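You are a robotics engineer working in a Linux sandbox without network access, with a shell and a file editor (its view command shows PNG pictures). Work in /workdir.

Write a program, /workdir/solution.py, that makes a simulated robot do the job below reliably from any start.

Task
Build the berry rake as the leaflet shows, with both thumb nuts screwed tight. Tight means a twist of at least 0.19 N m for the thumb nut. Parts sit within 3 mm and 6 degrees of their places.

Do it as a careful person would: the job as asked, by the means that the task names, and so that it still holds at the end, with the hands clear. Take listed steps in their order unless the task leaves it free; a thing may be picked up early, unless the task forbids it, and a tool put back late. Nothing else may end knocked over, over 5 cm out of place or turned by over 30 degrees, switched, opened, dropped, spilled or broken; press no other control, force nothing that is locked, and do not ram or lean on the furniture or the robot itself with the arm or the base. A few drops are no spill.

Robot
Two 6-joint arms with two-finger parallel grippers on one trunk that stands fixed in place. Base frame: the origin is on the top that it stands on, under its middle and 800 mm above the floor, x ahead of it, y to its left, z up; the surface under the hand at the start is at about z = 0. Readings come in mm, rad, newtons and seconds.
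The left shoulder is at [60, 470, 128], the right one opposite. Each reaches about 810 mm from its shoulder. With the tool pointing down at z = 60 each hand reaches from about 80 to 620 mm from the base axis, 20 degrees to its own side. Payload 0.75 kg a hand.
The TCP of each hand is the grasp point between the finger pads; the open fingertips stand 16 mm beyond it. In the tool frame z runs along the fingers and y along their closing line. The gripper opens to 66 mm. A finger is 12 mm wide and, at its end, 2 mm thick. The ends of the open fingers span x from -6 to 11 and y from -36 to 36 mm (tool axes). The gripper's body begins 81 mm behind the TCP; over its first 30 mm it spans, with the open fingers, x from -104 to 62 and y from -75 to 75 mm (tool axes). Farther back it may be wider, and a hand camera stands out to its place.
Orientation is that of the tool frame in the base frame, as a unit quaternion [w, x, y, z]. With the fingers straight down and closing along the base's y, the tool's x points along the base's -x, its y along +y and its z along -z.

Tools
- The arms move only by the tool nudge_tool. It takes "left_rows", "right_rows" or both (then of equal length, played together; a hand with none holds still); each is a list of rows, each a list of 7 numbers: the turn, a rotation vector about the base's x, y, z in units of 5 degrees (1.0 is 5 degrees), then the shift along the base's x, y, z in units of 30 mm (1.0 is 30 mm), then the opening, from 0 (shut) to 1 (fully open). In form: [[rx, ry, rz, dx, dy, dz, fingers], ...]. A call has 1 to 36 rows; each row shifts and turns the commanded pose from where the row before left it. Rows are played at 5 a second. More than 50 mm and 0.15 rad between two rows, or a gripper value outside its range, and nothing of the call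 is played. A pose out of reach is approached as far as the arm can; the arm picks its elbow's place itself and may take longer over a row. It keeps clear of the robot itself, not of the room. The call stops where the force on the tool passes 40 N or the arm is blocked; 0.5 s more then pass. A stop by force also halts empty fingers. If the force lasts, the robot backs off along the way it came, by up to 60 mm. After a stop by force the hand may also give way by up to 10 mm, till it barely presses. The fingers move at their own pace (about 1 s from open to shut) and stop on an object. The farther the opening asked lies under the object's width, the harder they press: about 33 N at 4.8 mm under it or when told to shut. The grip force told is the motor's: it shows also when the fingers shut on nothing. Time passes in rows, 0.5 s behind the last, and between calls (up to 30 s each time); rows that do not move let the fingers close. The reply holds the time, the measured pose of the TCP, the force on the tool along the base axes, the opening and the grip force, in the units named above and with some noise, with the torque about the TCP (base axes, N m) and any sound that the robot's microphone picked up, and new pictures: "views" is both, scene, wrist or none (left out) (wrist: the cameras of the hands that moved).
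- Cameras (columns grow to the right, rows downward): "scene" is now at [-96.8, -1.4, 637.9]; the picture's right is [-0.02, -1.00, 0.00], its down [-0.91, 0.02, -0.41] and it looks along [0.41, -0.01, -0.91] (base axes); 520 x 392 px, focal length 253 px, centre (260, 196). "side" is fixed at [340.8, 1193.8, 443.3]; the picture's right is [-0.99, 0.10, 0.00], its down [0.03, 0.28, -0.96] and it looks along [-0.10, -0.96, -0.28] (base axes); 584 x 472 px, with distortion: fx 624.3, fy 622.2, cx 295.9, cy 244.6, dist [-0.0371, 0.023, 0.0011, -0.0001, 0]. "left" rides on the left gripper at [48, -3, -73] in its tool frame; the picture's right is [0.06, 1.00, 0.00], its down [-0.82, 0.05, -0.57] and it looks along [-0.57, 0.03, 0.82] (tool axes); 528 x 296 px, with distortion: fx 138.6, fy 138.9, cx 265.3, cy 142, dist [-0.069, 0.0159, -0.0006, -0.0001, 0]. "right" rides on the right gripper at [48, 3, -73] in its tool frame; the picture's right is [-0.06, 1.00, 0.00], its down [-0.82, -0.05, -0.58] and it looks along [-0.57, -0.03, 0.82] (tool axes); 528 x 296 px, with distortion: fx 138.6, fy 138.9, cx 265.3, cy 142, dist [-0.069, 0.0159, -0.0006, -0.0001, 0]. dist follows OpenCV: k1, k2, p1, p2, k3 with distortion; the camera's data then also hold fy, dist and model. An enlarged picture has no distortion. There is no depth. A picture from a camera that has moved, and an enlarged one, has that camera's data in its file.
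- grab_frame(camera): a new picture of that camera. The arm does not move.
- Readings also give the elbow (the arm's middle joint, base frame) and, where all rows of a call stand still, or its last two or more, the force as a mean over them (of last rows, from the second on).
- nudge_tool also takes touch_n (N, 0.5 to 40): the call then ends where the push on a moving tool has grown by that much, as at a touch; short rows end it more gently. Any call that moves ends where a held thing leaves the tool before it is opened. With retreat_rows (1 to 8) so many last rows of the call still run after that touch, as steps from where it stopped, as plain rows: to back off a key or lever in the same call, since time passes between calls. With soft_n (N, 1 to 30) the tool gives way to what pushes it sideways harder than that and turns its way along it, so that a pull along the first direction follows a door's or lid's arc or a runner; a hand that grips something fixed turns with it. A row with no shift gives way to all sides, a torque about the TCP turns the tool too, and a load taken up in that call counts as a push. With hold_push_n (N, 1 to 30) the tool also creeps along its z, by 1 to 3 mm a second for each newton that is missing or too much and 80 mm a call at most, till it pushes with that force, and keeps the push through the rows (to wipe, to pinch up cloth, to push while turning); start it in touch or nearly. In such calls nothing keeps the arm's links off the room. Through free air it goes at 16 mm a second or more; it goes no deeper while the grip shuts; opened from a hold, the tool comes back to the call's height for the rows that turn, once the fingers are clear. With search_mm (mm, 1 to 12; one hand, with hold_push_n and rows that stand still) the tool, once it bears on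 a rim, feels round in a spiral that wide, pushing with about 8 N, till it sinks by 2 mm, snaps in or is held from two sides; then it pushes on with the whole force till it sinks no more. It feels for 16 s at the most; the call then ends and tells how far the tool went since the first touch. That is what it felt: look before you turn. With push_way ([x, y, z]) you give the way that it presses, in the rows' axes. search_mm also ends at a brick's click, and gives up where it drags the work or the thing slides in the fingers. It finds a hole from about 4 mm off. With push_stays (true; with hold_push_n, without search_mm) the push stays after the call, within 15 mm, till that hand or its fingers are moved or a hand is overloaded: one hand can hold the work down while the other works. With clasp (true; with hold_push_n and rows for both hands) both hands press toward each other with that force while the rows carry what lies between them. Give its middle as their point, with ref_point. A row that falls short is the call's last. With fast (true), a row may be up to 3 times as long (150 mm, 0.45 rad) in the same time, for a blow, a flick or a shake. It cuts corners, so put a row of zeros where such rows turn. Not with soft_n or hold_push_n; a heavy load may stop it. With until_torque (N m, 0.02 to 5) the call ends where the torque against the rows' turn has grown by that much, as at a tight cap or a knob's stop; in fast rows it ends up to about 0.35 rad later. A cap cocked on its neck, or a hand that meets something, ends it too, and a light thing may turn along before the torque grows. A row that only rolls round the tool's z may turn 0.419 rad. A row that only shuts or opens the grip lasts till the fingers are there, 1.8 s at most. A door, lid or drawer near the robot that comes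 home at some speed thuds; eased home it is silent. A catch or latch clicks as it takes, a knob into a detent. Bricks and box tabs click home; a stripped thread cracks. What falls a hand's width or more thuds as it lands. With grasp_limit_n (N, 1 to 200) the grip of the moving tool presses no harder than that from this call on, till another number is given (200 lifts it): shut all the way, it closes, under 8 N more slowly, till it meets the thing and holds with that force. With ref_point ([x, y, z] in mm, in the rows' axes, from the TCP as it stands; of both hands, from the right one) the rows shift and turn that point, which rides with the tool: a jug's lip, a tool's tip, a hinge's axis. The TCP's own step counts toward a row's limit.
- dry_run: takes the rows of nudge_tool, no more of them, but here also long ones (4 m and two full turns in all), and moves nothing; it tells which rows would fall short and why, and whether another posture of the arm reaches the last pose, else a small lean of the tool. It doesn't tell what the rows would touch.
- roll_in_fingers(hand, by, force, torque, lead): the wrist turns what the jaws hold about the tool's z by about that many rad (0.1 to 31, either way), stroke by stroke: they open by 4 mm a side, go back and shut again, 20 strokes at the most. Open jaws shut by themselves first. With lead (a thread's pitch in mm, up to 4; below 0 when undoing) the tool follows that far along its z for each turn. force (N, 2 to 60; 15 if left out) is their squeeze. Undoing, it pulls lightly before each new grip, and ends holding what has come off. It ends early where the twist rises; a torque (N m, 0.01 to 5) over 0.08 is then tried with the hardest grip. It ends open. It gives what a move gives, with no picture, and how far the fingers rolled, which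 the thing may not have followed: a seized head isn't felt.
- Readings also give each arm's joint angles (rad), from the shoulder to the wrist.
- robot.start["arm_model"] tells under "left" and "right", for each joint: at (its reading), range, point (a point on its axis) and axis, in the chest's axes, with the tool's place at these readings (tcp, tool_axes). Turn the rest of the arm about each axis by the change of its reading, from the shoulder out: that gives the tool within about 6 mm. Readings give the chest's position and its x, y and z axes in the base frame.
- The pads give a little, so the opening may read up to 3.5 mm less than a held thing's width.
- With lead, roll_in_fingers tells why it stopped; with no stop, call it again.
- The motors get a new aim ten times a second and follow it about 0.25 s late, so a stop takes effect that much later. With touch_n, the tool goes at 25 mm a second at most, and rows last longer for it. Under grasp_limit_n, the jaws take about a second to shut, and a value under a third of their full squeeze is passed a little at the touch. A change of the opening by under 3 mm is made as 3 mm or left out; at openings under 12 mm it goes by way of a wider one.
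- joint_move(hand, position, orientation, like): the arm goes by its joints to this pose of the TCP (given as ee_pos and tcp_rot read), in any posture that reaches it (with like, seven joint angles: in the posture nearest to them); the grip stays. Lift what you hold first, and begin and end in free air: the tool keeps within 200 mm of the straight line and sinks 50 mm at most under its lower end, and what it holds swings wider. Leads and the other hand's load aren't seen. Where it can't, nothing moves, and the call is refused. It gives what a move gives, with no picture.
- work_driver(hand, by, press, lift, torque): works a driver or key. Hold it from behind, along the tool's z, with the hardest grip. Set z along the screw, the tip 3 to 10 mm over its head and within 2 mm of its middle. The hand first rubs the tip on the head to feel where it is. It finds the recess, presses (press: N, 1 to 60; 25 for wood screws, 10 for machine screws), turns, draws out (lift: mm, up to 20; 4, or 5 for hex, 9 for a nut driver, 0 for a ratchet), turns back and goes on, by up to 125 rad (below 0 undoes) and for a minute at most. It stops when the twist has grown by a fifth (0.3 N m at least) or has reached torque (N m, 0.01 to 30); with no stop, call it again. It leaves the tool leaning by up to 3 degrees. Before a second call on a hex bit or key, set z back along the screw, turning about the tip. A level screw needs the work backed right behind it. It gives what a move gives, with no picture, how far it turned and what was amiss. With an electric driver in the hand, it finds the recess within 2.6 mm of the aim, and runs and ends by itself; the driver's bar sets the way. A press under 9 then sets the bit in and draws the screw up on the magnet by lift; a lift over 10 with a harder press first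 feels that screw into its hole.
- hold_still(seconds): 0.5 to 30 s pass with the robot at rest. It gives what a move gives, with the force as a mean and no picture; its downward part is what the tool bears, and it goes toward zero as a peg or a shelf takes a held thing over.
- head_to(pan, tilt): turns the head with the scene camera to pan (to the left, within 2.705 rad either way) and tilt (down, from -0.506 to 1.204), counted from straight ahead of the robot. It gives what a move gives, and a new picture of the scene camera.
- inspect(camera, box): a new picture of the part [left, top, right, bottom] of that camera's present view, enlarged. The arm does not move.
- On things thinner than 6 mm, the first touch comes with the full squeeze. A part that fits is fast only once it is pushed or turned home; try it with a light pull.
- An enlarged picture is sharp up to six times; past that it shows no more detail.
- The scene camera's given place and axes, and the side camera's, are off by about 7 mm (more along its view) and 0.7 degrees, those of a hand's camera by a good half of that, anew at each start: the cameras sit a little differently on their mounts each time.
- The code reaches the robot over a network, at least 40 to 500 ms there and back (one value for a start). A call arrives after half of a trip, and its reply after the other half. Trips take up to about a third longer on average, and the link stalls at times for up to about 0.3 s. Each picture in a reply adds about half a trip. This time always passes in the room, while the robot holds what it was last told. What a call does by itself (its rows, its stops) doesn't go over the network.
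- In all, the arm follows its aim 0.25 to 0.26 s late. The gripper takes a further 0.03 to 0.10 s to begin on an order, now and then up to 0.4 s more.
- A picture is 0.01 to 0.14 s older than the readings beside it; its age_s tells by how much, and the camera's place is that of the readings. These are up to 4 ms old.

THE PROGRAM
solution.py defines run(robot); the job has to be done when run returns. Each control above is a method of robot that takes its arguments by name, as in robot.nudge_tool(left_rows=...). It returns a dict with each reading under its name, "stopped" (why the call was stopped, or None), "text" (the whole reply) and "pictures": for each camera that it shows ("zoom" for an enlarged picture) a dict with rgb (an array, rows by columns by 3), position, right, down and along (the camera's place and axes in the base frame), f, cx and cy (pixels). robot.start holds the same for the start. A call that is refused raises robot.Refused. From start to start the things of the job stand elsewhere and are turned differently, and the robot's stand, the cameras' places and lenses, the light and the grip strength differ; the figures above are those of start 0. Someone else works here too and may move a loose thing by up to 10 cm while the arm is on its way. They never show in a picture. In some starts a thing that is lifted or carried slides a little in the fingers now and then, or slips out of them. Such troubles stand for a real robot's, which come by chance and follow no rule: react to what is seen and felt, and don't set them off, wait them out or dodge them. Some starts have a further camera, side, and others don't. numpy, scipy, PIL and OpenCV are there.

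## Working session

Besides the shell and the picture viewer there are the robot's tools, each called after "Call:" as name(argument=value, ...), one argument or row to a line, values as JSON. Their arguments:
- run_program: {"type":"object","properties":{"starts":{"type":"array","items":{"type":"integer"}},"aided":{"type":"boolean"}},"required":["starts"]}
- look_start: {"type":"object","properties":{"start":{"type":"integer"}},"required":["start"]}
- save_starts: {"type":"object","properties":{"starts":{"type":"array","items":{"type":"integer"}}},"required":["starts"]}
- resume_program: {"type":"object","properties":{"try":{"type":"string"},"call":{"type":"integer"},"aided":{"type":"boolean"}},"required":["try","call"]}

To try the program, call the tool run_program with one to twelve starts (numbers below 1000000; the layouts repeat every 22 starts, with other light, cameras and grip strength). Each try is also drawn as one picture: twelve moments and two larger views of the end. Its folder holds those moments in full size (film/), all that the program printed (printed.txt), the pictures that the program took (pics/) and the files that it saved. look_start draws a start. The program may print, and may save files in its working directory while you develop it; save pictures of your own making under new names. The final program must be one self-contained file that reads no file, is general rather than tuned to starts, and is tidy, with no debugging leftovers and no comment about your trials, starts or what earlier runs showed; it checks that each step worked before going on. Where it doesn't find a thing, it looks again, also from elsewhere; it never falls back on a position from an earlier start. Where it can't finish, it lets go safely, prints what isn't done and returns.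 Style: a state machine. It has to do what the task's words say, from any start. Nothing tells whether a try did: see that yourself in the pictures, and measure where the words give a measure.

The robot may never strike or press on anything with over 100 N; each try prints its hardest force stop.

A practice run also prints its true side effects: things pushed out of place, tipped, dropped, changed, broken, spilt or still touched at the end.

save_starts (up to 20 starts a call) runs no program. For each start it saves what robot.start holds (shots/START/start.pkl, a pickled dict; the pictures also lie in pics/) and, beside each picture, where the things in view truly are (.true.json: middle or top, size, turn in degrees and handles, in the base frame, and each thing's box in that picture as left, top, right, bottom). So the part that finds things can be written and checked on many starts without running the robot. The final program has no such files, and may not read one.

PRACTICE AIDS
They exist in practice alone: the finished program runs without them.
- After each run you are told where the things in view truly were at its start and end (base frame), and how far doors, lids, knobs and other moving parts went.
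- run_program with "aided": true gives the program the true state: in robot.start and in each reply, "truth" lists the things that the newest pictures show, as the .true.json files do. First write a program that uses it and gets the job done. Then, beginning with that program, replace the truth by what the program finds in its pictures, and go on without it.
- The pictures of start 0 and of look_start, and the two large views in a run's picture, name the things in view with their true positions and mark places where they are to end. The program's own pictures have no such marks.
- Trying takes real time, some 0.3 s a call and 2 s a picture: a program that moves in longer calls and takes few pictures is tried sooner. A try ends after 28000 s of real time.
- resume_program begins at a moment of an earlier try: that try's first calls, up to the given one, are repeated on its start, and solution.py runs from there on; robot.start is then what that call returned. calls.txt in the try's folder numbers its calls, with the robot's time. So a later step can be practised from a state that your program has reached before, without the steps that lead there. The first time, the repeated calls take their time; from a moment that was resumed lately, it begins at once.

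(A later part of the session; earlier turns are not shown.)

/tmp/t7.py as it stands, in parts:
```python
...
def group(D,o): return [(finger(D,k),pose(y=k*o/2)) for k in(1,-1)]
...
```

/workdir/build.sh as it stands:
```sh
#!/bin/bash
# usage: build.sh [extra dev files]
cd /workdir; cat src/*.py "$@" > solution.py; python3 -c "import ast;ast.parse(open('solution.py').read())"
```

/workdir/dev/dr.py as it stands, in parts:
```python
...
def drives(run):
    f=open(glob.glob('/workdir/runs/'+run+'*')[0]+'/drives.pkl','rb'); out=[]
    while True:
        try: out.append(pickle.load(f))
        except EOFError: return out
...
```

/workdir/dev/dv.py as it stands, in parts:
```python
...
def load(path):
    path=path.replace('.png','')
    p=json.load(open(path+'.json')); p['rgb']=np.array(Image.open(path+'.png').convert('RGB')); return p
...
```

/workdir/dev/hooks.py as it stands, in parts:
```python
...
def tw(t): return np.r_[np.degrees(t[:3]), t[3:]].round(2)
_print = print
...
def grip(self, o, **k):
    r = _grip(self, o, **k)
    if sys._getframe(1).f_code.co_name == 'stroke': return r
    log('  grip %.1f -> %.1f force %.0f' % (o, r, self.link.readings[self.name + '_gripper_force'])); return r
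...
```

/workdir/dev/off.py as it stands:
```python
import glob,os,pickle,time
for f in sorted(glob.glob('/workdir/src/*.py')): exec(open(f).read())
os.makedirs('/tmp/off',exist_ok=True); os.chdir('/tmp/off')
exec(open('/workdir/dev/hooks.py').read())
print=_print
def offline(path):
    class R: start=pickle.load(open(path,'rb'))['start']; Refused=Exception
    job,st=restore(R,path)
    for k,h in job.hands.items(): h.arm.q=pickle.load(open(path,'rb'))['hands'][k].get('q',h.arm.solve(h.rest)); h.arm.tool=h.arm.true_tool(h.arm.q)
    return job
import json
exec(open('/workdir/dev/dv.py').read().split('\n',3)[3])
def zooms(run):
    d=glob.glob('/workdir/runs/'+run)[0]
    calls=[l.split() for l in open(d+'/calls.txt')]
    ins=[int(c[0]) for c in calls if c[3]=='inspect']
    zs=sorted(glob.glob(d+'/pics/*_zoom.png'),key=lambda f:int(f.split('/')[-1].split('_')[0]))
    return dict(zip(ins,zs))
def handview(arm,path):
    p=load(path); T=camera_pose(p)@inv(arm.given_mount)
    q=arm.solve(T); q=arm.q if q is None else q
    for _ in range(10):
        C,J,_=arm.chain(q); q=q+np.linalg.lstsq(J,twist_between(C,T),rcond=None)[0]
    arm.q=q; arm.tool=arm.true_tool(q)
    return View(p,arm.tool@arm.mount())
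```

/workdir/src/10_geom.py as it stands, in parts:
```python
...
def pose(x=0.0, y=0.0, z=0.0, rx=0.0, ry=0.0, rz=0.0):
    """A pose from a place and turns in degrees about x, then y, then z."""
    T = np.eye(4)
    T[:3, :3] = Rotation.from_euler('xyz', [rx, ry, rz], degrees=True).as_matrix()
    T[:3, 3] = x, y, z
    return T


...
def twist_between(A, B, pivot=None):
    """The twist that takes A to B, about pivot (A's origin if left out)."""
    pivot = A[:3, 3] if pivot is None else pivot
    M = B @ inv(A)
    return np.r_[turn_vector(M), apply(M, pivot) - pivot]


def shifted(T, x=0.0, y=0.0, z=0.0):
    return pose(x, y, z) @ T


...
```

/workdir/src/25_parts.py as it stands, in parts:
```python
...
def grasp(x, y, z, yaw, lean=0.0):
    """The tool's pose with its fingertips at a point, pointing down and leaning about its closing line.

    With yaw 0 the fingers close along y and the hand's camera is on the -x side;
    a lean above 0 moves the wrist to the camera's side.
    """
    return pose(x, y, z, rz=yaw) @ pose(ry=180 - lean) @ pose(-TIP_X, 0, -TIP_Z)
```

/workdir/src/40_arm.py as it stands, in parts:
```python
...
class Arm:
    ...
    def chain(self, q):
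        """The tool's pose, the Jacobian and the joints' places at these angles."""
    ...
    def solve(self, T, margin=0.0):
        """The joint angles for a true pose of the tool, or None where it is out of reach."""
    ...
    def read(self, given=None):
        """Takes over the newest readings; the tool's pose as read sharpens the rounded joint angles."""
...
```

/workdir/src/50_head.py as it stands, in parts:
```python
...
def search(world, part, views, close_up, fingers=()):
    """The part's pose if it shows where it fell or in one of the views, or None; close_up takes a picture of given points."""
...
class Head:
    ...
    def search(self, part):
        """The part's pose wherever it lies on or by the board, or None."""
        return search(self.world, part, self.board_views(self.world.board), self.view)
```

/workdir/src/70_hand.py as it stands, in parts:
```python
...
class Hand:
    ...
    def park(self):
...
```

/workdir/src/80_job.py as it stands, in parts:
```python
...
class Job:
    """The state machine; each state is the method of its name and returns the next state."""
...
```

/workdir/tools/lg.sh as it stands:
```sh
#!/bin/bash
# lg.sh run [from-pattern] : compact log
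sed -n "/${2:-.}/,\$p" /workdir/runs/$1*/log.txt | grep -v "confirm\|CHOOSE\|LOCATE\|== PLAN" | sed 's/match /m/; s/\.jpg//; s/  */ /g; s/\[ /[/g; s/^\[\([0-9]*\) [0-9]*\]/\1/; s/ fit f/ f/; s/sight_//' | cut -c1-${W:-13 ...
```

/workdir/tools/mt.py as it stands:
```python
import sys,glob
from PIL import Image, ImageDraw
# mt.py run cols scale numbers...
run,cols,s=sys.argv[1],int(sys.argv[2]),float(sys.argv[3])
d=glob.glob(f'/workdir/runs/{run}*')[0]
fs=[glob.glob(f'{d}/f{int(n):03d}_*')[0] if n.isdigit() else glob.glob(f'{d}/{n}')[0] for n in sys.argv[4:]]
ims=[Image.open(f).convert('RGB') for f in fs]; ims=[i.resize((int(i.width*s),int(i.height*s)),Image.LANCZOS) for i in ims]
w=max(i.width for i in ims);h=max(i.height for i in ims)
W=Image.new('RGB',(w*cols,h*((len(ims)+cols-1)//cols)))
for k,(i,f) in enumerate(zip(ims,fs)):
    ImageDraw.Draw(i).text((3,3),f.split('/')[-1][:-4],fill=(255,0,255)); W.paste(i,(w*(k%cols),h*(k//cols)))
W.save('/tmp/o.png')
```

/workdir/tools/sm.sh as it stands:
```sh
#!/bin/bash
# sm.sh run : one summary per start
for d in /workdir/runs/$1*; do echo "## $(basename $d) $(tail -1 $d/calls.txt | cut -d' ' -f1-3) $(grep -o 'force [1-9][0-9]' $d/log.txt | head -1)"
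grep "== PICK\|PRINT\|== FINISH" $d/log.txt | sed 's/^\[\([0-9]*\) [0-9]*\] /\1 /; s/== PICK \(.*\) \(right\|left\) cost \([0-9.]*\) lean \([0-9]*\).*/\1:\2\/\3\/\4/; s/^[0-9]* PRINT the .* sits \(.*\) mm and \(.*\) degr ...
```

```bash
cd /workdir && W=150 tools/lg.sh 034_start75 "DROP gate" | grep -v "settle\|relax\|  *sink\|body\|heights" | head -120
```

```text
273 PRINT DROP gate h 67 [-18. -1. 1.]
274 grip 29.2 -> 29.3 force 0
276 grip 0.0 -> 0.0 force 22
276 PRINT pick: the gate has left the fingers
276 == RECOVER 
280 f082_near m0.58 n 727 [-0.14 0.23 0.08 -0.94 0.5 0.59]
285 identify f083_identify gate m0.67 n 200 [156.29 -350.96 6.82] yaw 10 tilt 83
285 == PICK gate right cost 12.3 lean 84 yaw 95 ->[299.5 -202.03 72.75] tilt 83
289 f084_part m0.51 n 127 [2.69 0.42 -0.49 0.67 -2.3 -6.84]
289 f085_match m0.45 n 167 [-0.4 -2.93 0.34 -0.46 0.04 -0.21]
289 f086_match m0.51 n 128 [0.36 0.29 0.07 0. -0.06 -0.24]
289 other way up -0.43
292 f087_part m0.50 n 128 [-0.72 1.84 -0.27 0.68 0.15 0.62]
292 == PICK gate right cost 92.3 lean 84 yaw 94 ->None tilt 85
296 f088_part m0.74 n 71 [-0.39 0.23 0.01 -0.01 -0.16 1.46]
298 f089_part m0.69 n 75 [-0.39 0.11 -0.02 0.03 -0.08 -0.04]
299 grip 13.5 -> 13.1 force 0
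309 grip 0.0 -> 4.4 force 29
311 f090_held m0.46 n 69 [0.26 -0.11 -0.45 -0.24 -1.06 0.58]
311 == HAND_OVER 
311 take over None
311 == REGRIP 
315 f091_held m0.40 n 69 [0.85 -0.12 -0.22 -0.02 -0.12 0.54]
321 grip 20.0 -> 20.3 force 0
325 == PICK gate right cost 10.0 lean 84 yaw 90 ->[299.5 -202.03 72.75] tilt 84
328 f093_part m0.62 n 127 [0.35 1.16 0.14 0.45 1.91 -2.87]
330 f094_part m0.66 n 123 [0.09 0.15 0.03 0.06 -0.1 0.23]
337 grip 0.0 -> 32.9 force 29
339 f095_held m0.72 n 111 [-0.09 0.16 -0.13 -0.11 -0.14 0.06]
341 PRINT DROP gate h 37 [4. 0. 2.]
342 grip 54.9 -> 54.7 force 0
344 grip 0.0 -> 0.0 force 23
344 PRINT pick: the gate has left the fingers
344 == RECOVER 
348 f096_near m0.57 n 727 [-0.2 0.22 0.02 0.1 -0.06 0.5 ]
351 == PICK gate right cost 12.6 lean 84 yaw 93 ->[299.6 -202.1 72.75] tilt 85
355 f097_part m0.58 n 127 [0.5 0.26 -0.59 0.15 0.52 -0.66]
355 f098_match m0.53 n 129 [-0.33 -0.54 0.21 -0.13 0.08 0.66]
355 f099_match m0.62 n 127 [-0.17 0.29 0.12 0.02 -0.01 0.11]
355 other way up -0.49
358 f100_part m0.58 n 110 [2.22 0.08 -0.43 -0.26 -0.11 -1.54]
358 == PICK gate right cost 92.0 lean 84 yaw 92 ->None tilt 85
360 f101_part m0.72 n 75 [-1.03 -0.37 0.28 -0.3 -0.4 0.91]
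363 f102_part m0.66 n 75 [-0.42 -0.1 -0.16 0.19 0.06 0.21]
374 grip 0.0 -> 4.4 force 29
375 STOPPED nudge_tool stopped in row 6 (right hand): the held thing left the tool; the commanded pose is now the measured one
375 PRINT pick: the right arm was stopped: stopped in row 6 (right hand): the held thing left the tool; the commanded pose is now the measured one
375 == RECOVER 
379 f103_near m0.57 n 727 [-0.2 0.21 -0. 0.03 -0.01 0.49]
382 == SCOUT 
388 identify f104_identify gate m0.34 n 178 [226.82 -468.99 26.44] yaw -180 tilt 100
388 == PICK gate right cost 13.6 lean 84 yaw 94 ->[299.62 -202.11 72.75] tilt 90
392 f105_part m0.66 n 103 [-2.85 -0.47 -0.51 0.43 1.13 -3.4 ]
392 f106_match m0.47 n 122 [-0.63 -1.08 -0.03 -0.18 0.34 0.46]
392 f107_match m0.59 n 119 [-0.44 -0.31 -0.04 -0.04 0.1 -0.03]
392 other way up -0.55
394 f108_part m0.63 n 122 [-0.97 -0.74 0.14 -0.42 0.76 -0.01]
394 == PICK gate right cost 94.6 lean 84 yaw -88 ->None tilt 89
397 f109_part m0.61 n 106 [-0.62 -0.54 -0.16 0.43 -1.82 -0.87]
397 PRINT plan: no grip serves for the gate
397 == RECOVER 
401 f110_near m0.57 n 727 [-0.2 0.2 -0. -0.01 0.01 0.51]
402 == SCOUT 
408 identify f112_identify gate m0.56 n 170 [229.23 -472.61 15.91] yaw 35 tilt 86
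408 == PICK gate right cost 13.4 lean 84 yaw 92 ->[299.61 -202.09 72.75] tilt 86
412 f113_part m0.68 n 84 [-1.72 0.41 -0.22 0.2 0.88 -0.48]
412 f114_match m0.53 n 128 [-0.41 -0.92 -0.05 -0.16 0.23 0.7 ]
412 f115_match m0.63 n 127 [-0.38 -0.04 -0.09 -0.01 0.16 0.11]
412 other way up -0.48
414 f116_part m0.57 n 117 [0.9 -0.18 -0.38 -0.45 0.05 -0.59]
417 f117_part m0.65 n 129 [-1.06 0.18 0.31 0.4 -0.02 0.72]
424 grip 0.0 -> 32.9 force 29
425 STOPPED nudge_tool stopped in row 3 (right hand): the held thing left the tool; the commanded pose is now the measured one
425 PRINT pick: the right arm was stopped: stopped in row 3 (right hand): the held thing left the tool; the commanded pose is now the measured one
425 == RECOVER 
429 f118_near m0.57 n 727 [-0.2 0.21 -0. 0.02 -0.01 0.5 ]
432 == SCOUT 
438 identify f119_identify gate m0.32 n 177 [212.76 -469.16 26.34] yaw 176 tilt 103
445 identify f120_identify gate m0.61 n 83 [229.16 -469.5 32.53] yaw 0 tilt 2
445 == PICK gate right cost 0.1 lean 0 yaw 90 ->[299.63 -202.11 72.75] tilt 2
449 f121_part m0.53 n 109 [-2.1 0.1 0.31 1.79 -0.13 -2.64]
449 f122_match m0.51 n 180 [-0.45 -4.08 -0.55 0.04 -0.12 -0.15]
449 f123_match m0.53 n 108 [-0.69 -0.03 -0.01 -0.01 -0.1 0.15]
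449 other way up 0.13
449 PRINT plan: no grip serves for the gate
449 == RECOVER 
453 f124_near m0.57 n 727 [-0.2 0.2 0. 0. 0.01 0.5 ]
457 == PICK gate right cost 12.7 lean 84 yaw 90 ->[299.64 -202.1 72.75] tilt 86
461 f126_part m0.66 n 128 [0.29 0.11 -0.15 0.11 0.54 -0.46]
461 f127_match m0.53 n 129 [0.19 -1.04 0.02 -0.16 0.05 0.43]
461 f128_match m0.66 n 128 [0.05 0.02 -0.01 -0. -0. -0.03]
461 other way up -0.41
463 f129_part m0.67 n 127 [0.01 0.3 0.03 0.06 0.15 -0.23]
466 f130_part m0.68 n 129 [0.01 0.07 -0.04 0.08 -0.19 0.04]
480 PRINT pick: the fingers did not get round the gate
480 == RECOVER 
484 f131_near m0.57 n 727 [-0.2 0.2 -0. -0. -0. 0.5]
485 == SCOUT 
492 identify f133_identify gate m0.32 n 176 [212.52 -468.42 26.6 ] yaw -175 tilt 105
499 identify f134_identify gate m0.56 n 113 [228.47 -475.71 33.73] yaw 0 tilt 3
499 == PICK gate right cost 0.0 lean 0 yaw 90 ->[299.63 -202.1 72.75] tilt 3
502 f135_part m0.55 n 103 [0.57 0.18 0.31 1.99 -2.22 -3.53]
502 f136_match m0.49 n 141 [-1.06 -5.52 -0.15 0.16 -1.41 -0.18]
502 f137_match m0.52 n 106 [-0.27 -0.02 0.13 -0.03 -0.09 -0.53]
502 other way up 0.15
502 PRINT plan: no grip serves for the gate
502 == RECOVER 
506 f138_near m0.57 n 727 [-0.2 0.2 -0. -0. -0. 0.5]
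510 == PICK gate right cost 14.3 lean 84 yaw 91 ->[299.63 -202.1 72.75] tilt 86
513 f140_part m0.63 n 121 [-0. 1.11 -0.18 -0.05 -0.13 -0.72]
513 f141_match m0.52 n 123 [0. -1.28 -0.02 -0.15 0.1 0.44]
513 f142_match m0.63 n 121 [0.31 0.43 -0.04 -0.03 -0.08 -0.14]
513 other way up -0.57
515 f143_part m0.65 n 121 [-0.23 0.45 0.2 -0.16 0.41 0.11]
518 f144_part m0.68 n 133 [0.1 -0.08 -0.11 0.4 0.08 -0.01]
527 PRINT pick: the fingers did not get round the gate
527 == GIVE_UP 
530 PRINT not done: gate, top board, handle, right nut, left nut
```

```bash
cd /workdir && python3 tools/mt.py 034_start75 3 0.55 100 102 108 117 120 121 130 144 134; grep -i "gate" runs/034_start75/*.txt | grep -v "log.txt\|printed" | head; grep -n "GATE" src/25_parts.py; grep -n "^HOLDERS" -A12 src/25_parts.py
```

```text
67:BODY, COMB, SIDE, GATE, TOP, HANDLE, BOARD = _body(), _comb(0.08), _side(), _gate(1.0), _top(1.0), _handle(), _board()
75:COMB_TWIN, GATE_TWIN, TOP_TWIN = Twin(pose(z=14, rx=180), _comb(1.0)), Twin(pose(z=-25.75, rx=180), _gate(0)), Twin(pose(rz=180), _top(0))
80:GATE_HOME = pose(-75, -150, 43)
87:GATE_SEAT = pose(-21.5, 0, 59.75)
70:HOLDERS = Shape(BOARD.solids[1:])
71-BOARD_TOP = 13.0
72-
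73-# Half turns that leave a part looking much the same; only the tines, the pins or the holes tell.
74-Twin = namedtuple('Twin', 'turn telling')
75-COMB_TWIN, GATE_TWIN, TOP_TWIN = Twin(pose(z=14, rx=180), _comb(1.0)), Twin(pose(z=-25.75, rx=180), _gate(0)), Twin(pose(rz=180), _top(0))
76-
77-# Where the board's holders present their parts, in the board's frame.
78-BODY_HOME = pose(32.5, 0, 13)
79-SIDE_HOMES = (pose(30, 240, 13, rz=-90), pose(85, 240, 13, rz=-90))
80-GATE_HOME = pose(-75, -150, 43)
81-TOP_HOME = pose(65, -172, 23)
82-HANDLE_HOME = pose(48, -300, 13, rz=90)
```

View /tmp/o.png

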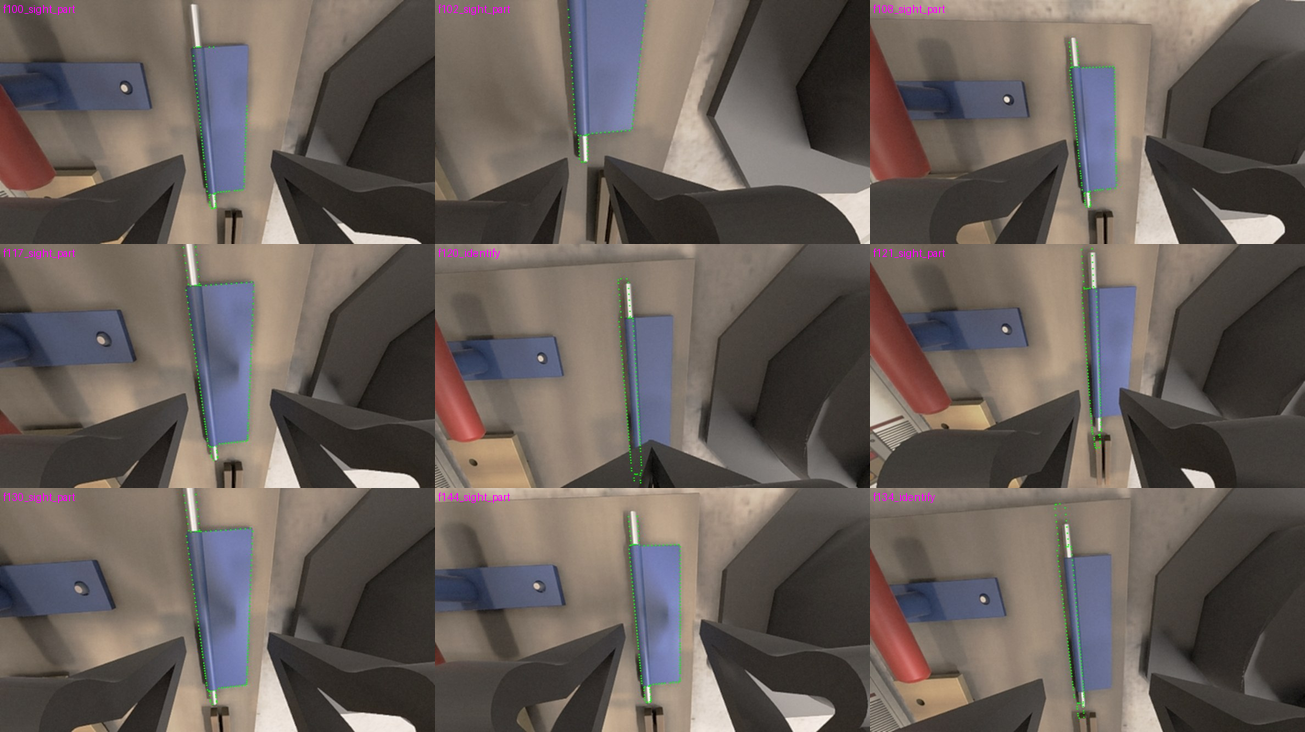

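```bash
cd /workdir && cat > dev/x.py <<'EOF'
import re
def run(robot):
    job=Job(robot); _JOB[0]=job; job.park(); arm=job.hands['right'].arm; out=[]
    for op in (66,10):
      arm.grip(op)
      for th in (-20,0,25,50,80):
        for z in (2,15,40,70):
          line=[]
          for yaw in (0,90,180,-90):
            for lean in (0,25):
              d=np.array([np.cos(np.radians(th)),np.sin(np.radians(th)),0])
              T=pose(60,-470,0,rz=th)@pose(230,0,z,ry=lean)@grasp(0,0,0,yaw)
              if arm.solve(T) is None: line.append('  - '); continue
              s=twist_between(arm.aim,T); f=op/66
              rep=robot.dry_run(right_rows=[np.r_[np.degrees(s[:3])/5,s[3:]/30,f].tolist()]+[np.r_[0,0,0,-d*4/30,f].tolist()]*35)
              m=re.search(r'\(row (\d+): ([^;]*)',rep['text'])
              r=230-4*(int(m.group(1))-1) if m else 0
              line.append('%3d%s'%(r,' ' if m and 'body' in m.group(2) else '?'))
              out.append((op,shifted(T,*(d*(r+2-230))),rep['text']))
          _print(op,th,z,' '.join(line))
    pickle.dump(out,open('dry.pkl','wb'))
EOF
./build.sh dev/hooks.py dev/x.py
```

```text
(no output)
```

Call:
run_program(
  starts=[80],
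)

```text
start 80: the program ran to its end; ended at 44 s after 246 calls; force stops 0; side effects: none; picture: runs/036_start80/film.png
truly, at the start (base frame, mm): steel comb middle [263.0, 95.0, 20.0], turned -90.0 degrees; red side middle [383.0, 185.0, 41.0], turned -90.0 degrees; red side middle [328.0, 185.0, 41.0], turned -90.0 degrees; blue gate middle [223.0, -205.0, 30.0], turned -90.0 degrees; top board middle [363.0, -227.0, 28.0], turned -90.0 degrees; rake handle middle [346.0, -355.0, 42.0], turned 0.0 degrees; thumb nut middle [289.0, 331.0, 8.0], turned 83.0 degrees; thumb nut middle [283.0, 208.0, 21.0], turned -34.0 degrees; rake body middle [330.0, -55.0, 62.0], turned -90.0 degrees; rake parts board middle [298.0, -55.0, 15.0], turned -90.0 degrees; berry rake leaflet middle [525.0, -155.0, 133.0], turned -90.0 degrees; pouch top middle [519.0, 343.0, 127.0]; mycorrhizae pouch middle [459.0, 378.0, 54.0], turned -121.0 degrees; worm castings sack middle [643.0, 229.0, 106.0], turned -125.0 degrees; sack top middle [704.0, 205.0, 332.0]; ball of twine middle [315.0, 535.0, 35.0], turned -82.0 degrees
truly, at the end (base frame, mm): steel comb middle [263.0, 95.0, 20.0], turned -90.0 degrees; red side middle [383.0, 185.0, 41.0], turned -90.0 degrees; red side middle [328.0, 185.0, 41.0], turned -90.0 degrees; blue gate middle [223.0, -205.0, 30.0], turned -90.0 degrees; top board middle [363.0, -227.0, 28.0], turned -90.0 degrees; rake handle middle [346.0, -355.0, 42.0], turned 0.0 degrees; thumb nut middle [289.0, 331.0, 8.0], turned 83.0 degrees; thumb nut middle [283.0, 208.0, 21.0], turned -34.0 degrees; small spray bottle trigger middle [280.0, -514.0, 180.0], turned to -0.0 degrees (shut 0.0, open 20.0); small spray bottle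 middle [270.0, -485.0, 112.0], turned 110.0 degrees; ball of twine middle [315.0, 535.0, 35.0], turned -82.0 degrees; potting scoop middle [210.0, 648.0, 21.0], turned -95.0 degrees; mycorrhizae pouch middle [459.0, 378.0, 54.0], turned -121.0 degrees; plant label middle [328.0, 635.0, 1.0], turned -90.0 degrees; pouch top middle [519.0, 343.0, 127.0]; measuring jug middle [475.0, 640.0, 73.0], turned 0.0 degrees
truly, parts that move: small spray bottle trigger turns from 0 (shut) to 20 (open) degrees: -0 at the start, -0 to -0 on the way, -0 at the end
66 -20 2 130  110  174  146    -    -  174  146 
66 -20 15 126  114  170  146    -    -  170  146 
66 -20 40 122  118  162  146    -    -  162  146 
66 -20 70 118  118  150   94    -    -  150   94 
66 0 2 130  106  166  138    -    -  166  138 
66 0 15 126  110  166  138    -    -  166  138 
66 0 40 118  114  154  138    -    -  154  138 
66 0 70 114  114  142   94    -    -  142   94 
66 25 2 130  110  170  146    -    -  170  146 
66 25 15 126  114  170  146    -    -  170  146 
66 25 40 118  114  162  146    -    -  162  146 
66 25 70 114  114  150   94    -    -  150   94 
66 50 2 134  110  174  146    -    -  174  146 
66 50 15 126  114  170  146    -    -  170  146 
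66 50 40 122  118  162  146    -    -  162  146 
66 50 70 118  114  150   94    -    -  150   98 
66 80 2 126  102  162  134    -    -  162  134 
66 80 15 122  106  162  134    -    -  162  134 
66 80 40 114  110  154  134    -    -  154  134 
66 80 70 110  110  138   94    -    -  138   94 
10 -20 2 138  114  146  122    -    -  146  118 
10 -20 15 134  118  146  122    -    -  142  118 
10 -20 40 126  122  134  122    -    -  134  122 
10 -20 70 122  122  122  122    -    -  122  122 
10 0 2 134  106  138  114    -    -  138  114 
10 0 15 130  110  138  114    -    -  138  114 
10 0 40 118  110  126  110    -    -  130  110 
10 0 70 114  110  114  110    -    -  114  110 
10 25 2 138  114  142  118    -    -  142  118 
10 25 15 130  118  142  118    -    -  142  118 
10 25 40 126  118  134  118    -    -  134  118 
10 25 70 118  118  118  118    -    -  122  118 
10 50 2 138  114  146  118    -    -  146  118 
10 50 15 134  118  142  118    -    -  142  118 
10 50 40 126  118  134  122    -    -  134  118 
10 50 70 122  118  122  118    -    -  122  118 
10 80 2 130  102  134  106    -    -  134  106 
10 80 15 126  106  134  106    -    -  134  106 
10 80 40 114  106  126  106    -    -  122  106 
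10 80 70 110  106  110  106    -    -  110  106
```

```bash
cd /workdir && W=150 tools/lg.sh 034_start75 "DROP gate" | awk '($1>=298 && $1<=311)||($1>=363 && $1<=376)||($1>=417 && $1<=426)'; for s in 80 83; do echo "## $s"; W=150 tools/lg.sh 034_start$s | grep -B14 "STOPPED" | grep -v " f[0-9]"; done; sed -n 30,50p src/25_parts.py | grep -n "def _gate" -A8
```

```text
298 f089_part m0.69 n 75 [-0.39 0.11 -0.02 0.03 -0.08 -0.04]
299 grip 13.5 -> 13.1 force 0
303 sink 2.0>1.0 [0.7 0.5] F [0. 2. 3.]
304 sink 2.0>2.0 [0.6 -0. ] F [2. 1. 4.]
305 sink 2.0>1.3 [0.5 -0.5] F [0. -2. 8.]
306 sink 2.0>-0.0 [0.6 -0.6] F [-0. -4. 17.]
307 sink 2.0>0.3 [0.7 -0.6] F [-1. -8. 30.]
308 relax ease push [-1.7 1.8 -4.4] moved [-0.1 0.2 0.2] F [-0. 1. 3.]
309 grip 0.0 -> 4.4 force 29
311 f090_held m0.46 n 69 [0.26 -0.11 -0.45 -0.24 -1.06 0.58]
311 == HAND_OVER 
311 take over None
311 == REGRIP 
363 f102_part m0.66 n 75 [-0.42 -0.1 -0.16 0.19 0.06 0.21]
368 sink 2.0>1.1 [0.7 0. ] F [0. -1. 2.]
369 sink 2.0>1.3 [1. -0.] F [1. -1. 3.]
370 sink 2.0>1.9 [-0.4 0.8] F [2. 1. 9.]
371 sink 2.0>-0.1 [-0.1 0.9] F [-1. 2. 13.]
372 sink 2.0>-0.2 [0.3 1. ] F [-7. 1. 24.]
373 relax ease push [0.3 -2.9 -4.2] moved [-0.5 0.2 -0.1] F [2. -1. 2.]
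374 grip 0.0 -> 4.4 force 29
375 STOPPED nudge_tool stopped in row 6 (right hand): the held thing left the tool; the commanded pose is now the measured one
375 PRINT pick: the right arm was stopped: stopped in row 6 (right hand): the held thing left the tool; the commanded pose is now the measured one
375 == RECOVER 
417 f117_part m0.65 n 129 [-1.06 0.18 0.31 0.4 -0.02 0.72]
420 sink 2.0>1.6 [0.1 -0.1] F [1. 1. 5.]
421 sink 2.0>0.2 [0.4 -0.2] F [-2. 1. 14.]
422 sink 2.0>0.2 [0.9 -0.1] F [-6. 1. 24.]
423 relax ease push [-1.4 0. -3.5] moved [-0.7 -0. 0.2] F [-2. 1. 5.]
424 grip 0.0 -> 32.9 force 29
425 STOPPED nudge_tool stopped in row 3 (right hand): the held thing left the tool; the commanded pose is now the measured one
425 PRINT pick: the right arm was stopped: stopped in row 3 (right hand): the held thing left the tool; the commanded pose is now the measured one
425 == RECOVER 
## 80
89 other way up -0.03
92 other way up -0.03
110 settle False 9 [[-0.9, -1.0, -0.8]]
111 grip 0.0 -> 21.3 force 33
113 == FIT 
114 STOPPED nudge_tool stopped in row 3 (right hand): the held thing left the tool; the commanded pose is now the measured one
--
134 other way up -0.02
138 other way up -0.02
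150 settle True 4 [[-0.6, -0.2, -0.6]]
151 grip 0.0 -> 21.3 force 33
153 == FIT 
154 STOPPED nudge_tool stopped in row 4 (right hand): the held thing left the tool; the commanded pose is now the measured one
--
439 == PICK gate right cost 14.0 lean 84 yaw -46 ->[295.94 -56.14 72.75] tilt 102
443 other way up -0.36
450 sink 2.0>2.0 [-0.1 0.1] F [-0. 0. 3.]
451 sink 2.0>1.5 [0.2 -0.6] F [-1. 2. 6.]
452 sink 2.0>0.2 [0.2 -0.5] F [-4. -7. 12.]
453 sink 2.0>0.2 [0. -0.4] F [-5. -10. 16.]
454 relax ease push [-0.5 1.2 -4.3] moved [-0.1 -0. 0.3] F [0. 4. 2.]
455 grip 0.0 -> 32.7 force 33
456 STOPPED nudge_tool stopped in row 3 (right hand): the held thing left the tool; the commanded pose is now the measured one
## 83
76 == PICK comb right cost 1.1 lean 0 yaw -25 ->[284.57 -166.57 23. ] tilt 16
80 other way up -0.06
83 other way up -0.06
91 settle True 4 [[0.3, -0.5, -1.6]]
95 grip 0.0 -> 21.3 force 33
96 STOPPED nudge_tool stopped in row 7 (right hand): the held thing left the tool; the commanded pose is now the measured one
--
105 == PICK comb right cost 1.4 lean 0 yaw 153 ->[284.75 -166.65 23. ] tilt 14
109 other way up -0.04
112 other way up -0.06
121 grip 0.0 -> 21.3 force 33
123 == FIT 
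125 STOPPED nudge_tool stopped in row 5 (right hand): the held thing left the tool; the commanded pose is now the measured one
--
419 == PICK gate right cost 13.6 lean 84 yaw -97 ->[304.58 -167.31 72.75] tilt 86
423 other way up -0.44
430 sink 2.0>1.9 [-0.1 0.2] F [2. -1. 2.]
431 sink 2.0>1.5 [-0.3 0.2] F [-2. -1. 7.]
432 sink 2.0>0.1 [-0.3 0.2] F [-2. -2. 13.]
433 sink 2.0>-0.0 [-0.2 0.2] F [-3. -3. 20.]
434 relax ease push [0.7 -0.3 -4.6] moved [-0.1 0. 0.1] F [2. -1. 5.]
435 grip 0.0 -> 32.8 force 33
436 STOPPED nudge_tool stopped in row 3 (right hand): the held thing left the tool; the commanded pose is now the measured one
11:def _gate(flap_weight):
12-    return Shape([lathe([(2.75, -69.3), (2.75, 69.3)], pose(rx=90)),
13-                  lathe([(4.25, -52), (4.25, 52)], pose(rx=90), weight=flap_weight),
14-                  box((-1.25, 1.25), (-52, 52), (-30, -2), flap_weight)])
15-
16-
17-def _top(rim_weight):
18-    return Shape([box((-29, 29), (-72, 72), (0, 10), rim_weight)], [((15, y, 10), 3.75, 1) for y in (50, -50)])
19-
```

```bash
cd /workdir && W=130 tools/lg.sh 034_start80 "== PICK comb" | grep -v "body\|heights" | awk '$1<=200' | head -64; W=130 tools/lg.sh 034_start83 "== PICK comb" | grep -v "body\|heights\|_match" | awk '$1<=165' | head -50
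```

```text
82 == PICK comb right cost 4.0 lean 15 yaw 89 ->[285.63 -55.43 23. ] tilt 3
86 f029_part m0.75 n 175 [-1.14 0.28 -0.41 -0.91 -0.75 0.19]
86 f030_match m0.71 n 182 [-0.22 -0.76 -0.01 0.08 0.04 -0.06]
86 f031_match m0.75 n 177 [-0.25 0.08 -0. -0.01 0.02 0.06]
86 other way up -0.05
89 f032_part m0.76 n 176 [-0.6 0.05 0.03 -0.24 0.15 0.33]
89 f033_match m0.70 n 185 [0.22 -0.61 0.01 0.07 -0.04 -0.17]
89 f034_match m0.76 n 177 [-0.13 0.06 0. -0.01 -0. 0.04]
89 other way up -0.03
92 f035_part m0.76 n 178 [0.17 -0.05 -0.05 0.3 0.05 -0.06]
92 f036_match m0.70 n 183 [0.6 -1.79 0.05 0.21 -0.05 -0.48]
92 f037_match m0.76 n 178 [0.04 -0.03 0. 0. -0. -0.01]
92 other way up -0.03
95 f038_part m0.67 n 200 [0.25 -1.55 0.08 0.14 0.24 0.13]
98 f039_part m0.64 n 210 [0.25 -0.86 0.04 -0.15 0.01 -0.6 ]
110 settle False 9 [[-0.9, -1.0, -0.8]]
111 grip 0.0 -> 21.3 force 33
113 f040_held m0.55 n 205 [0.03 0.07 -0.21 -0.06 -1.78 -0.57]
113 == FIT 
114 STOPPED nudge_tool stopped in row 3 (right hand): the held thing left the tool; the commanded pose is now the measured one
114 PRINT fit: the right arm was stopped: stopped in row 3 (right hand): the held thing left the tool; the commanded pose is now t
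114 == RECOVER 
118 f041_near m0.56 n 856 [0.05 -0.13 0.11 -0.11 -0.06 0.18]
125 identify f044_identify comb m0.56 n 276 [260.23 87.35 20.68] yaw 0 tilt 2
126 identify f045_identify comb m0.59 n 260 [260.12 87.32 20.94] yaw 0 tilt 2
126 == PICK comb right cost 3.2 lean 15 yaw -90 ->[285.52 -55.58 23. ] tilt 2
130 f046_part m0.76 n 188 [-0.15 0.28 -0.18 -0.33 -0.35 -0.77]
130 f047_match m0.72 n 187 [-0.62 -2.42 0.02 0.27 0.04 -0.64]
130 f048_match m0.76 n 188 [-0.01 -0.06 0. 0.01 -0. -0. ]
130 other way up -0.03
134 f049_part m0.75 n 195 [-0.06 0.21 0.01 0. 0.13 0.22]
134 f050_match m0.71 n 194 [-0.72 -2.24 0.04 0.25 0.01 -0.71]
134 f051_match m0.75 n 195 [-0.02 0.03 -0. -0. 0. -0.01]
134 other way up -0.02
138 f052_part m0.74 n 199 [0.34 0.26 -0.03 0.01 -0.2 0.26]
138 f053_match m0.71 n 193 [-0.69 -2.65 0. 0.3 0.03 -0.89]
138 f054_match m0.74 n 198 [0.16 0.08 0.01 -0.01 -0.01 0.04]
138 other way up -0.02
141 f055_part m0.75 n 184 [-0.45 0.07 0.09 0.01 -0. -0.08]
143 f056_part m0.71 n 194 [-0.46 -0.38 0.07 0. 0.18 -0.08]
150 settle True 4 [[-0.6, -0.2, -0.6]]
151 grip 0.0 -> 21.3 force 33
153 f057_held m0.63 n 204 [0.03 0.1 0.01 -0.23 -0.14 0.09]
153 == FIT 
154 STOPPED nudge_tool stopped in row 4 (right hand): the held thing left the tool; the commanded pose is now the measured one
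154 PRINT fit: the right arm was stopped: stopped in row 4 (right hand): the held thing left the tool; the commanded pose is now t
154 == RECOVER 
158 f058_near m0.56 n 853 [-0.02 -0.1 -0.06 0.08 -0.01 0.11]
165 identify f061_identify comb m0.56 n 264 [254.66 80.18 19.71] yaw 3 tilt 2
166 identify f062_identify comb m0.57 n 264 [254.45 80.16 20.05] yaw 3 tilt 1
166 == PICK comb right cost 2.8 lean 15 yaw 93 ->[285.6 -55.54 23. ] tilt 1
170 f063_part m0.75 n 177 [-0.07 3.58 0.38 0.08 -0.69 1.18]
170 f064_match m0.71 n 180 [0.28 -1.11 0.05 0.14 -0.01 -0.36]
170 f065_match m0.75 n 177 [-0.26 0.03 0.05 -0.01 0. 0.08]
170 other way up -0.04
173 f066_part m0.78 n 175 [-0.48 0.53 0.02 -0.35 -0.16 0.55]
173 f067_match m0.73 n 178 [0.08 -0.34 0.01 0.04 -0. -0.14]
173 f068_match m0.78 n 176 [-0.1 0.08 0. -0.01 -0.01 0.02]
173 other way up -0.03
176 f069_part m0.77 n 178 [0.04 0.04 -0.02 0.26 0.05 0.03]
176 f070_match m0.71 n 182 [0.33 -0.8 0.01 0.09 -0.01 -0.27]
176 f071_match m0.77 n 178 [0. -0. 0. 0. -0. -0.]
176 other way up -0.02
179 f072_part m0.69 n 199 [0.66 -1.84 -0.12 0.09 0.66 -0.08]
76 == PICK comb right cost 1.1 lean 0 yaw -25 ->[284.57 -166.57 23. ] tilt 16
80 f024_part m0.57 n 212 [-0.63 0.27 0.22 0.06 -0.07 -0.82]
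80 other way up -0.06
83 f027_part m0.59 n 214 [0.03 0.23 -0.09 -0.01 -0.01 -0.06]
83 other way up -0.06
85 f030_part m0.60 n 199 [-0.26 0.51 -0.07 0.01 -0.09 0.71]
87 f031_part m0.63 n 189 [-0.07 -0.08 0.03 -0.08 0.19 -0.63]
91 settle True 4 [[0.3, -0.5, -1.6]]
95 grip 0.0 -> 21.3 force 33
96 STOPPED nudge_tool stopped in row 7 (right hand): the held thing left the tool; the commanded pose is now the measured one
96 PRINT pick: the right arm was stopped: stopped in row 7 (right hand): the held thing left the tool; the commanded pose is now t
96 == RECOVER 
100 f032_near m0.71 n 948 [-0.03 0.03 -0.05 0.18 -0.12 -0.23]
105 == PICK comb right cost 1.4 lean 0 yaw 153 ->[284.75 -166.65 23. ] tilt 14
109 f035_part m0.68 n 212 [0.27 0.7 0.06 -0.64 0.25 0.1 ]
109 other way up -0.04
112 f038_part m0.71 n 215 [0.59 0.19 0. 0.34 -0.17 0.23]
112 other way up -0.06
114 f041_part m0.68 n 181 [-0.07 -0.24 0.01 -0.46 0.01 -0.24]
116 f042_part m0.69 n 184 [-0.5 -0.23 -0.14 0.22 0.23 -0.07]
121 grip 0.0 -> 21.3 force 33
123 f043_held m0.68 n 190 [-0.11 0.17 -0.05 0.05 0.08 -0.05]
123 == FIT 
125 STOPPED nudge_tool stopped in row 5 (right hand): the held thing left the tool; the commanded pose is now the measured one
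125 PRINT fit: the right arm was stopped: stopped in row 5 (right hand): the held thing left the tool; the commanded pose is now t
125 == RECOVER 
129 f044_near m0.72 n 947 [-0.04 0.02 0.01 0.07 0.01 -0.27]
134 == PICK comb right cost 1.5 lean 0 yaw -47 ->[284.81 -166.64 23. ] tilt 8
138 f047_part m0.19 n 229 [-0.56 2.5 1.26 -10.97 -7.98 8.13]
141 f048_part m0.18 n 211 [1.85 3.32 2.8 -7.11 -14.25 -0.06]
145 f049_part m0.19 n 231 [-1.22 2.4 1.87 -10.83 -9.04 6.2 ]
147 f050_part m0.22 n 196 [-3.45 -0.14 0.16 -13.06 -11.57 3.6 ]
147 PRINT pick: the comb is not where it was
147 == RECOVER 
151 f051_near m0.71 n 948 [-0.02 0.03 -0. -0.03 -0.02 -0.26]
158 identify f055_identify comb m0.65 n 277 [123.41 102.1 8.33] yaw -139 tilt 2
158 == SCOUT 
163 identify f056_identify comb m0.66 n 201 [123.25 101.17 13.52] yaw -139 tilt 8
163 == PICK comb right cost 0.7 lean 0 yaw -49 ->[284.78 -166.67 23. ] tilt 8
```

```bash
cd /workdir && cat > dev/lag.py <<'EOF'
exec(open('/workdir/dev/off.py').read())
for d in sorted(glob.glob('/workdir/runs/031_*'))+sorted(glob.glob('/workdir/runs/034_*')):
    job=offline(sorted(glob.glob(d+'/state_*.pkl'))[0]); f=open(d+'/drives.pkl','rb'); L=[]
    while True:
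        try: r=pickle.load(f)
        except Exception: break
        a=job.hands[r['arm']].arm; t=twist_between(a.chain(r['q1'])[0],r['aim1']); L.append((np.linalg.norm(t[3:]),np.degrees(np.linalg.norm(t[:3])),r['n']))
    L=np.array(L); print(d[-11:],len(L),np.percentile(L[:,0],[50,99,100]).round(1),np.percentile(L[:,1],[50,99,100]).round(1),L[L[:,0].argmax(),2])
EOF
python3 dev/lag.py; grep -n "def silhouette" -A14 src/20_vision.py; grep -n "def likeness" -A22 src/20_vision.py; grep -n "def distance" -A14 src/10_geom.py; grep -n "^def lathe" -A12 src/10_geom.py
```

```text
031_start73 526 [ 7.  20.7 24.9] [ 1.7  9.7 10.1] 260.0
031_start74 412 [ 6.  17.6 20.8] [1.1 3.3 4. ] 232.0
031_start75 396 [ 5.8 19.4 24. ] [1.  3.3 3.6] 401.0
031_start76 392 [ 4.8 20.  22.2] [0.9 3.1 3.3] 685.0
031_start77 332 [ 4.1 19.4 24.4] [1.  3.  3.4] 204.0
031_start78 355 [ 5.4 20.5 21.4] [1.  3.1 4. ] 196.0
031_start79 397 [ 5.8 18.8 21.5] [1.1 3.1 3.2] 184.0
031_start80 444 [ 7.4 16.9 21.5] [1.3 3.1 3.6] 91.0
031_start81 516 [ 6.2 18.5 21.6] [1.4 3.1 3.6] 99.0
031_start82 419 [ 4.4 20.3 23. ] [1.  3.1 3.4] 138.0
031_start83 438 [ 5.1 19.4 25. ] [1.1 3.  3.6] 87.0
031_start84 377 [ 5.6 19.8 25.2] [1.2 3.5 4.1] 129.0
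034_start74 383 [ 5.3 17.7 20. ] [1.3 4.6 4.9] 227.0
034_start75 292 [ 6.4 53.9 58.2] [1.2 3.4 3.7] 526.0
034_start76 322 [ 5.9 18.6 20.7] [0.9 3.1 3.3] 154.0
034_start77 243 [ 3.9 19.7 22.1] [1.1 3.  3.3] 177.0
034_start78 293 [  9.9 942.1 945.1] [  2.2 119.7 160.4] 308.0
034_start80 425 [ 6.8 20.4 22.4] [1.8 4.4 5.2] 112.0
034_start81 327 [ 6.6 16.7 20.8] [1.2 3.1 3.2] 116.0
034_start83 401 [ 6.6 17.5 22. ] [1.6 5.1 5.2] 645.0
53:    def silhouette(self, shape, T, grow=0):
54-        mask = np.zeros((self.height, self.width), np.uint8)
55-        for solid in shape.rough:
56-            P = apply(T, solid.points)
57-            if ((P - self.eye) @ self.place[:3, 2]).min() > 5:
58-                cv2.fillConvexPoly(mask, cv2.convexHull(self.project(P).round().astype(np.int32)), 1)
59-        return cv2.dilate(mask, np.ones((2 * grow + 1,) * 2)) > 0
60-
61-    def gradients(self):
62-        """For each pixel: how clear an edge it lies on, and the direction of that edge's normal."""
63-        log = np.log(cv2.GaussianBlur(self.rgb, (0, 0), 0.9) + 14)
64-        gx, gy = (_tinted(cv2.Sobel(log, cv2.CV_32F, a, 1 - a) / 4) for a in (1, 0))
65-        xx, xy, yy = ((a * b).sum(axis=2) for a, b in ((gx, gx), (gx, gy), (gy, gy)))
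66-        power = np.hypot(xx - yy, 2 * xy)
67-        return power / (power + 0.10 ** 2), 0.5 * np.arctan2(2 * xy, xx - yy)
85:    def likeness(self, material, strictness=1.0):
86-        """Which pixels look like this material; the steel comb is told by the even spacing of its tines."""
87-        if material == 'steel':
88-            ribbing = self.ribbing(TINE_SPACING)
89-            return ribbing > 0.45 * strictness * ribbing.max()
90-        r, g, b = np.moveaxis(np.log(cv2.GaussianBlur(self.rgb, (0, 0), 0.8) + 10), 2, 0)
91-        glare = (self.rgb[:, :, 0] > 240) & (g - b > 0.24 * strictness)
92-        return {'red': r - np.maximum(g, b) - np.abs(g - b) > 0.5 * strictness,
93-                'blue': b - np.maximum(r, g) > 0.35 * strictness,
94-                'wood': (g - b > 0.24 * strictness) & (g - b < 0.6 / strictness) & (np.abs(r - g - 0.14) < 0.19 / strictness),
95-                'brass': (g - b > 0.55 * strictness) & (np.abs(r - g - 0.27) < 0.33 / strictness) | glare}[material]
96-
97-    def oriented(self):
98-        """Half-size maps of edge strength, one for each direction of the edge's normal."""
99-        if self._oriented is None:
100-            strength, angle = self.gradients()
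101-            maps = []
102-            for k in range(self.BINS):
103-                layer = (strength * np.cos(angle - k * np.pi / self.BINS) ** 8).astype(np.float32)
104-                layer = cv2.GaussianBlur(cv2.dilate(layer, np.ones((3, 3))), (0, 0), 1.2)[::2, ::2]
105-                maps.append(layer - 0.6 * cv2.blur(layer, (15, 15)))
106-            self._oriented = np.array(maps)
107-        return self._oriented
175:    def distance(self, P, far=30.0):
176-        """About how far the nearest of the points lies from the shape; below zero inside it."""
177-        P = P[((P > self.low - far) & (P < self.high + far)).all(axis=1)]
178-        if not len(P):
179-            return far
180-        return min(far, *((P @ s.planes[:, :3].T + s.planes[:, 3]).max(axis=1).min() for s in self.rough))
181-
182-    def hides(self, P, eye):
183-        """Which of the points this shape hides from the eye, all in the shape's frame."""
184-        hidden = np.zeros(len(P), bool)
185-        near = np.flatnonzero(_pierces(np.r_[np.c_[np.eye(3), -self.high], np.c_[-np.eye(3), self.low]], P, eye, 0.0))
186-        for solid in self.solids:
187-            if len(near):
188-                hit = _pierces(solid.planes, P[near], eye, 0.12)
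189-                hidden[near[hit]] = True
117:def lathe(profile, place=None, sides=24, weight=1.0):
118-    """A turned solid about the z of place, from (radius, height) pairs."""
119-    angles = np.arange(sides) * 2 * np.pi / sides
120-    points = [(r * np.cos(a), r * np.sin(a), z) for r, z in profile for a in angles]
121-    return Solid(points if place is None else apply(place, points), weight)
122-
123-
124-def rod(a, b, radius, sides=8, weight=1.0):
125-    a, b = np.asarray(a, float), np.asarray(b, float)
126-    turn = Rotation.align_vectors([b - a], [[0, 0, 1]])[0].as_matrix()
127-    return lathe([(radius, 0), (radius, np.linalg.norm(b - a))], frame(turn, a), sides, weight)
128-
129-
```

```bash
cd /workdir && cat > dev/lag.py <<'EOF'
import sys
exec(open('/workdir/dev/off.py').read())
d='/workdir/runs/'+sys.argv[1]
job=offline(sorted(glob.glob(d+'/state_*.pkl'))[0]); f=open(d+'/drives.pkl','rb'); L=[]; last=0
while True:
    try: r=pickle.load(f)
    except Exception: break
    a=job.hands[r['arm']].arm; t=twist_between(a.chain(r['q1'])[0],r['aim1']); an=np.degrees(np.linalg.norm(t[:3]))
    if an>4.5 and (abs(an-last)>1.5 or r['n']-ln>25): print(r['n'],r['arm'],r['who'],tw(t),r['q1'].round(2),(r['want']-r['q1']).round(3)); last=an; ln=r['n']
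    if an<=4.5: last=0
EOF
python3 dev/lag.py 031_start73; tools/sm.sh 031_start73
```

```text
167 right move [ 4.6  -0.99  0.85  0.81  2.65 15.31] [ 1.36  0.92  0.69 -0.26  1.5   1.21] [ 0.   -0.   -0.02  0.   -0.   -0.  ]
184 right approach [ 4.93 -1.27  0.04  3.23  0.44 16.53] [1.26 1.   0.47 0.02 1.66 1.1 ] [-0.   -0.01  0.02  0.   -0.02  0.  ]
411 left hover [ 2.77 -2.12 -7.97 -4.28 -7.38  9.4 ] [ 1.34  0.98  0.23 -0.62  1.87 -1.89] [ 0.01 -0.15  0.27  0.01 -0.16 -0.04]
439 left park [  3.41  -2.    -8.73  -4.06 -11.57   1.87] [ 1.33  0.93  0.52 -0.55  1.61 -1.86] [-0.   -0.    0.01  0.01 -0.    0.  ]
872 left approach [ -0.64   1.66  -9.81  -0.23 -14.68  -5.88] [ 0.89  0.19  1.85 -0.    1.21  0.46] [ 0.    0.   -0.01  0.   -0.01 -0.  ]
898 left park [ -1.32  -1.72  -9.3   -2.22 -13.06  15.3 ] [ 1.21  0.73  0.96 -0.    1.54 -0.88] [ 0.  0. -0.  0.  0.  0.]
## 031_start73 1161 1545.3 s force 33
75 comb:R/2.3/0 100 !!fit: the right arm was stopped: stopped in row 4 (right hand): the held thing left the tool; the commanded pose is now the measured one 113 comb:R/4.0/15 137 !!pick: the fingers did not get round the comb 145 comb:R/5.2/15 166 !!pick: the fingers did not get round the comb 180 comb:R/2.7/0 185 comb:R/4.4/42 264 !!fit: the right arm was stopped: stopped in row 4 (right hand): the held thing left the tool; the commanded pose is now the measured one 273 comb:R/7.7/15 294 !!slid comb [ 0. -0. -0. -5. -0.  1.] (2.0,1.1) 333 near side:R/4.0/15 (0.2,0.1) 394 far side:L/4.3/30 (0.5,0.4) 442 gate:R (1.3,0.5) 485 top:R/3.8/0 (1.2,0.3) 533 handle:R (1.2,0.3) 580 nut:R/7.2/0 583 !!pick: the nut is not where it was 592 nut:R/4.6/0 (0.9,0.2) 868 tight0.1 871 nut:L/5.0/0 901 nut:R/4.3/0 (1.0,0.2) 1136 tight0.5 1158 == FINISH  1161 !!the rake is built and both nuts are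 tight 
```

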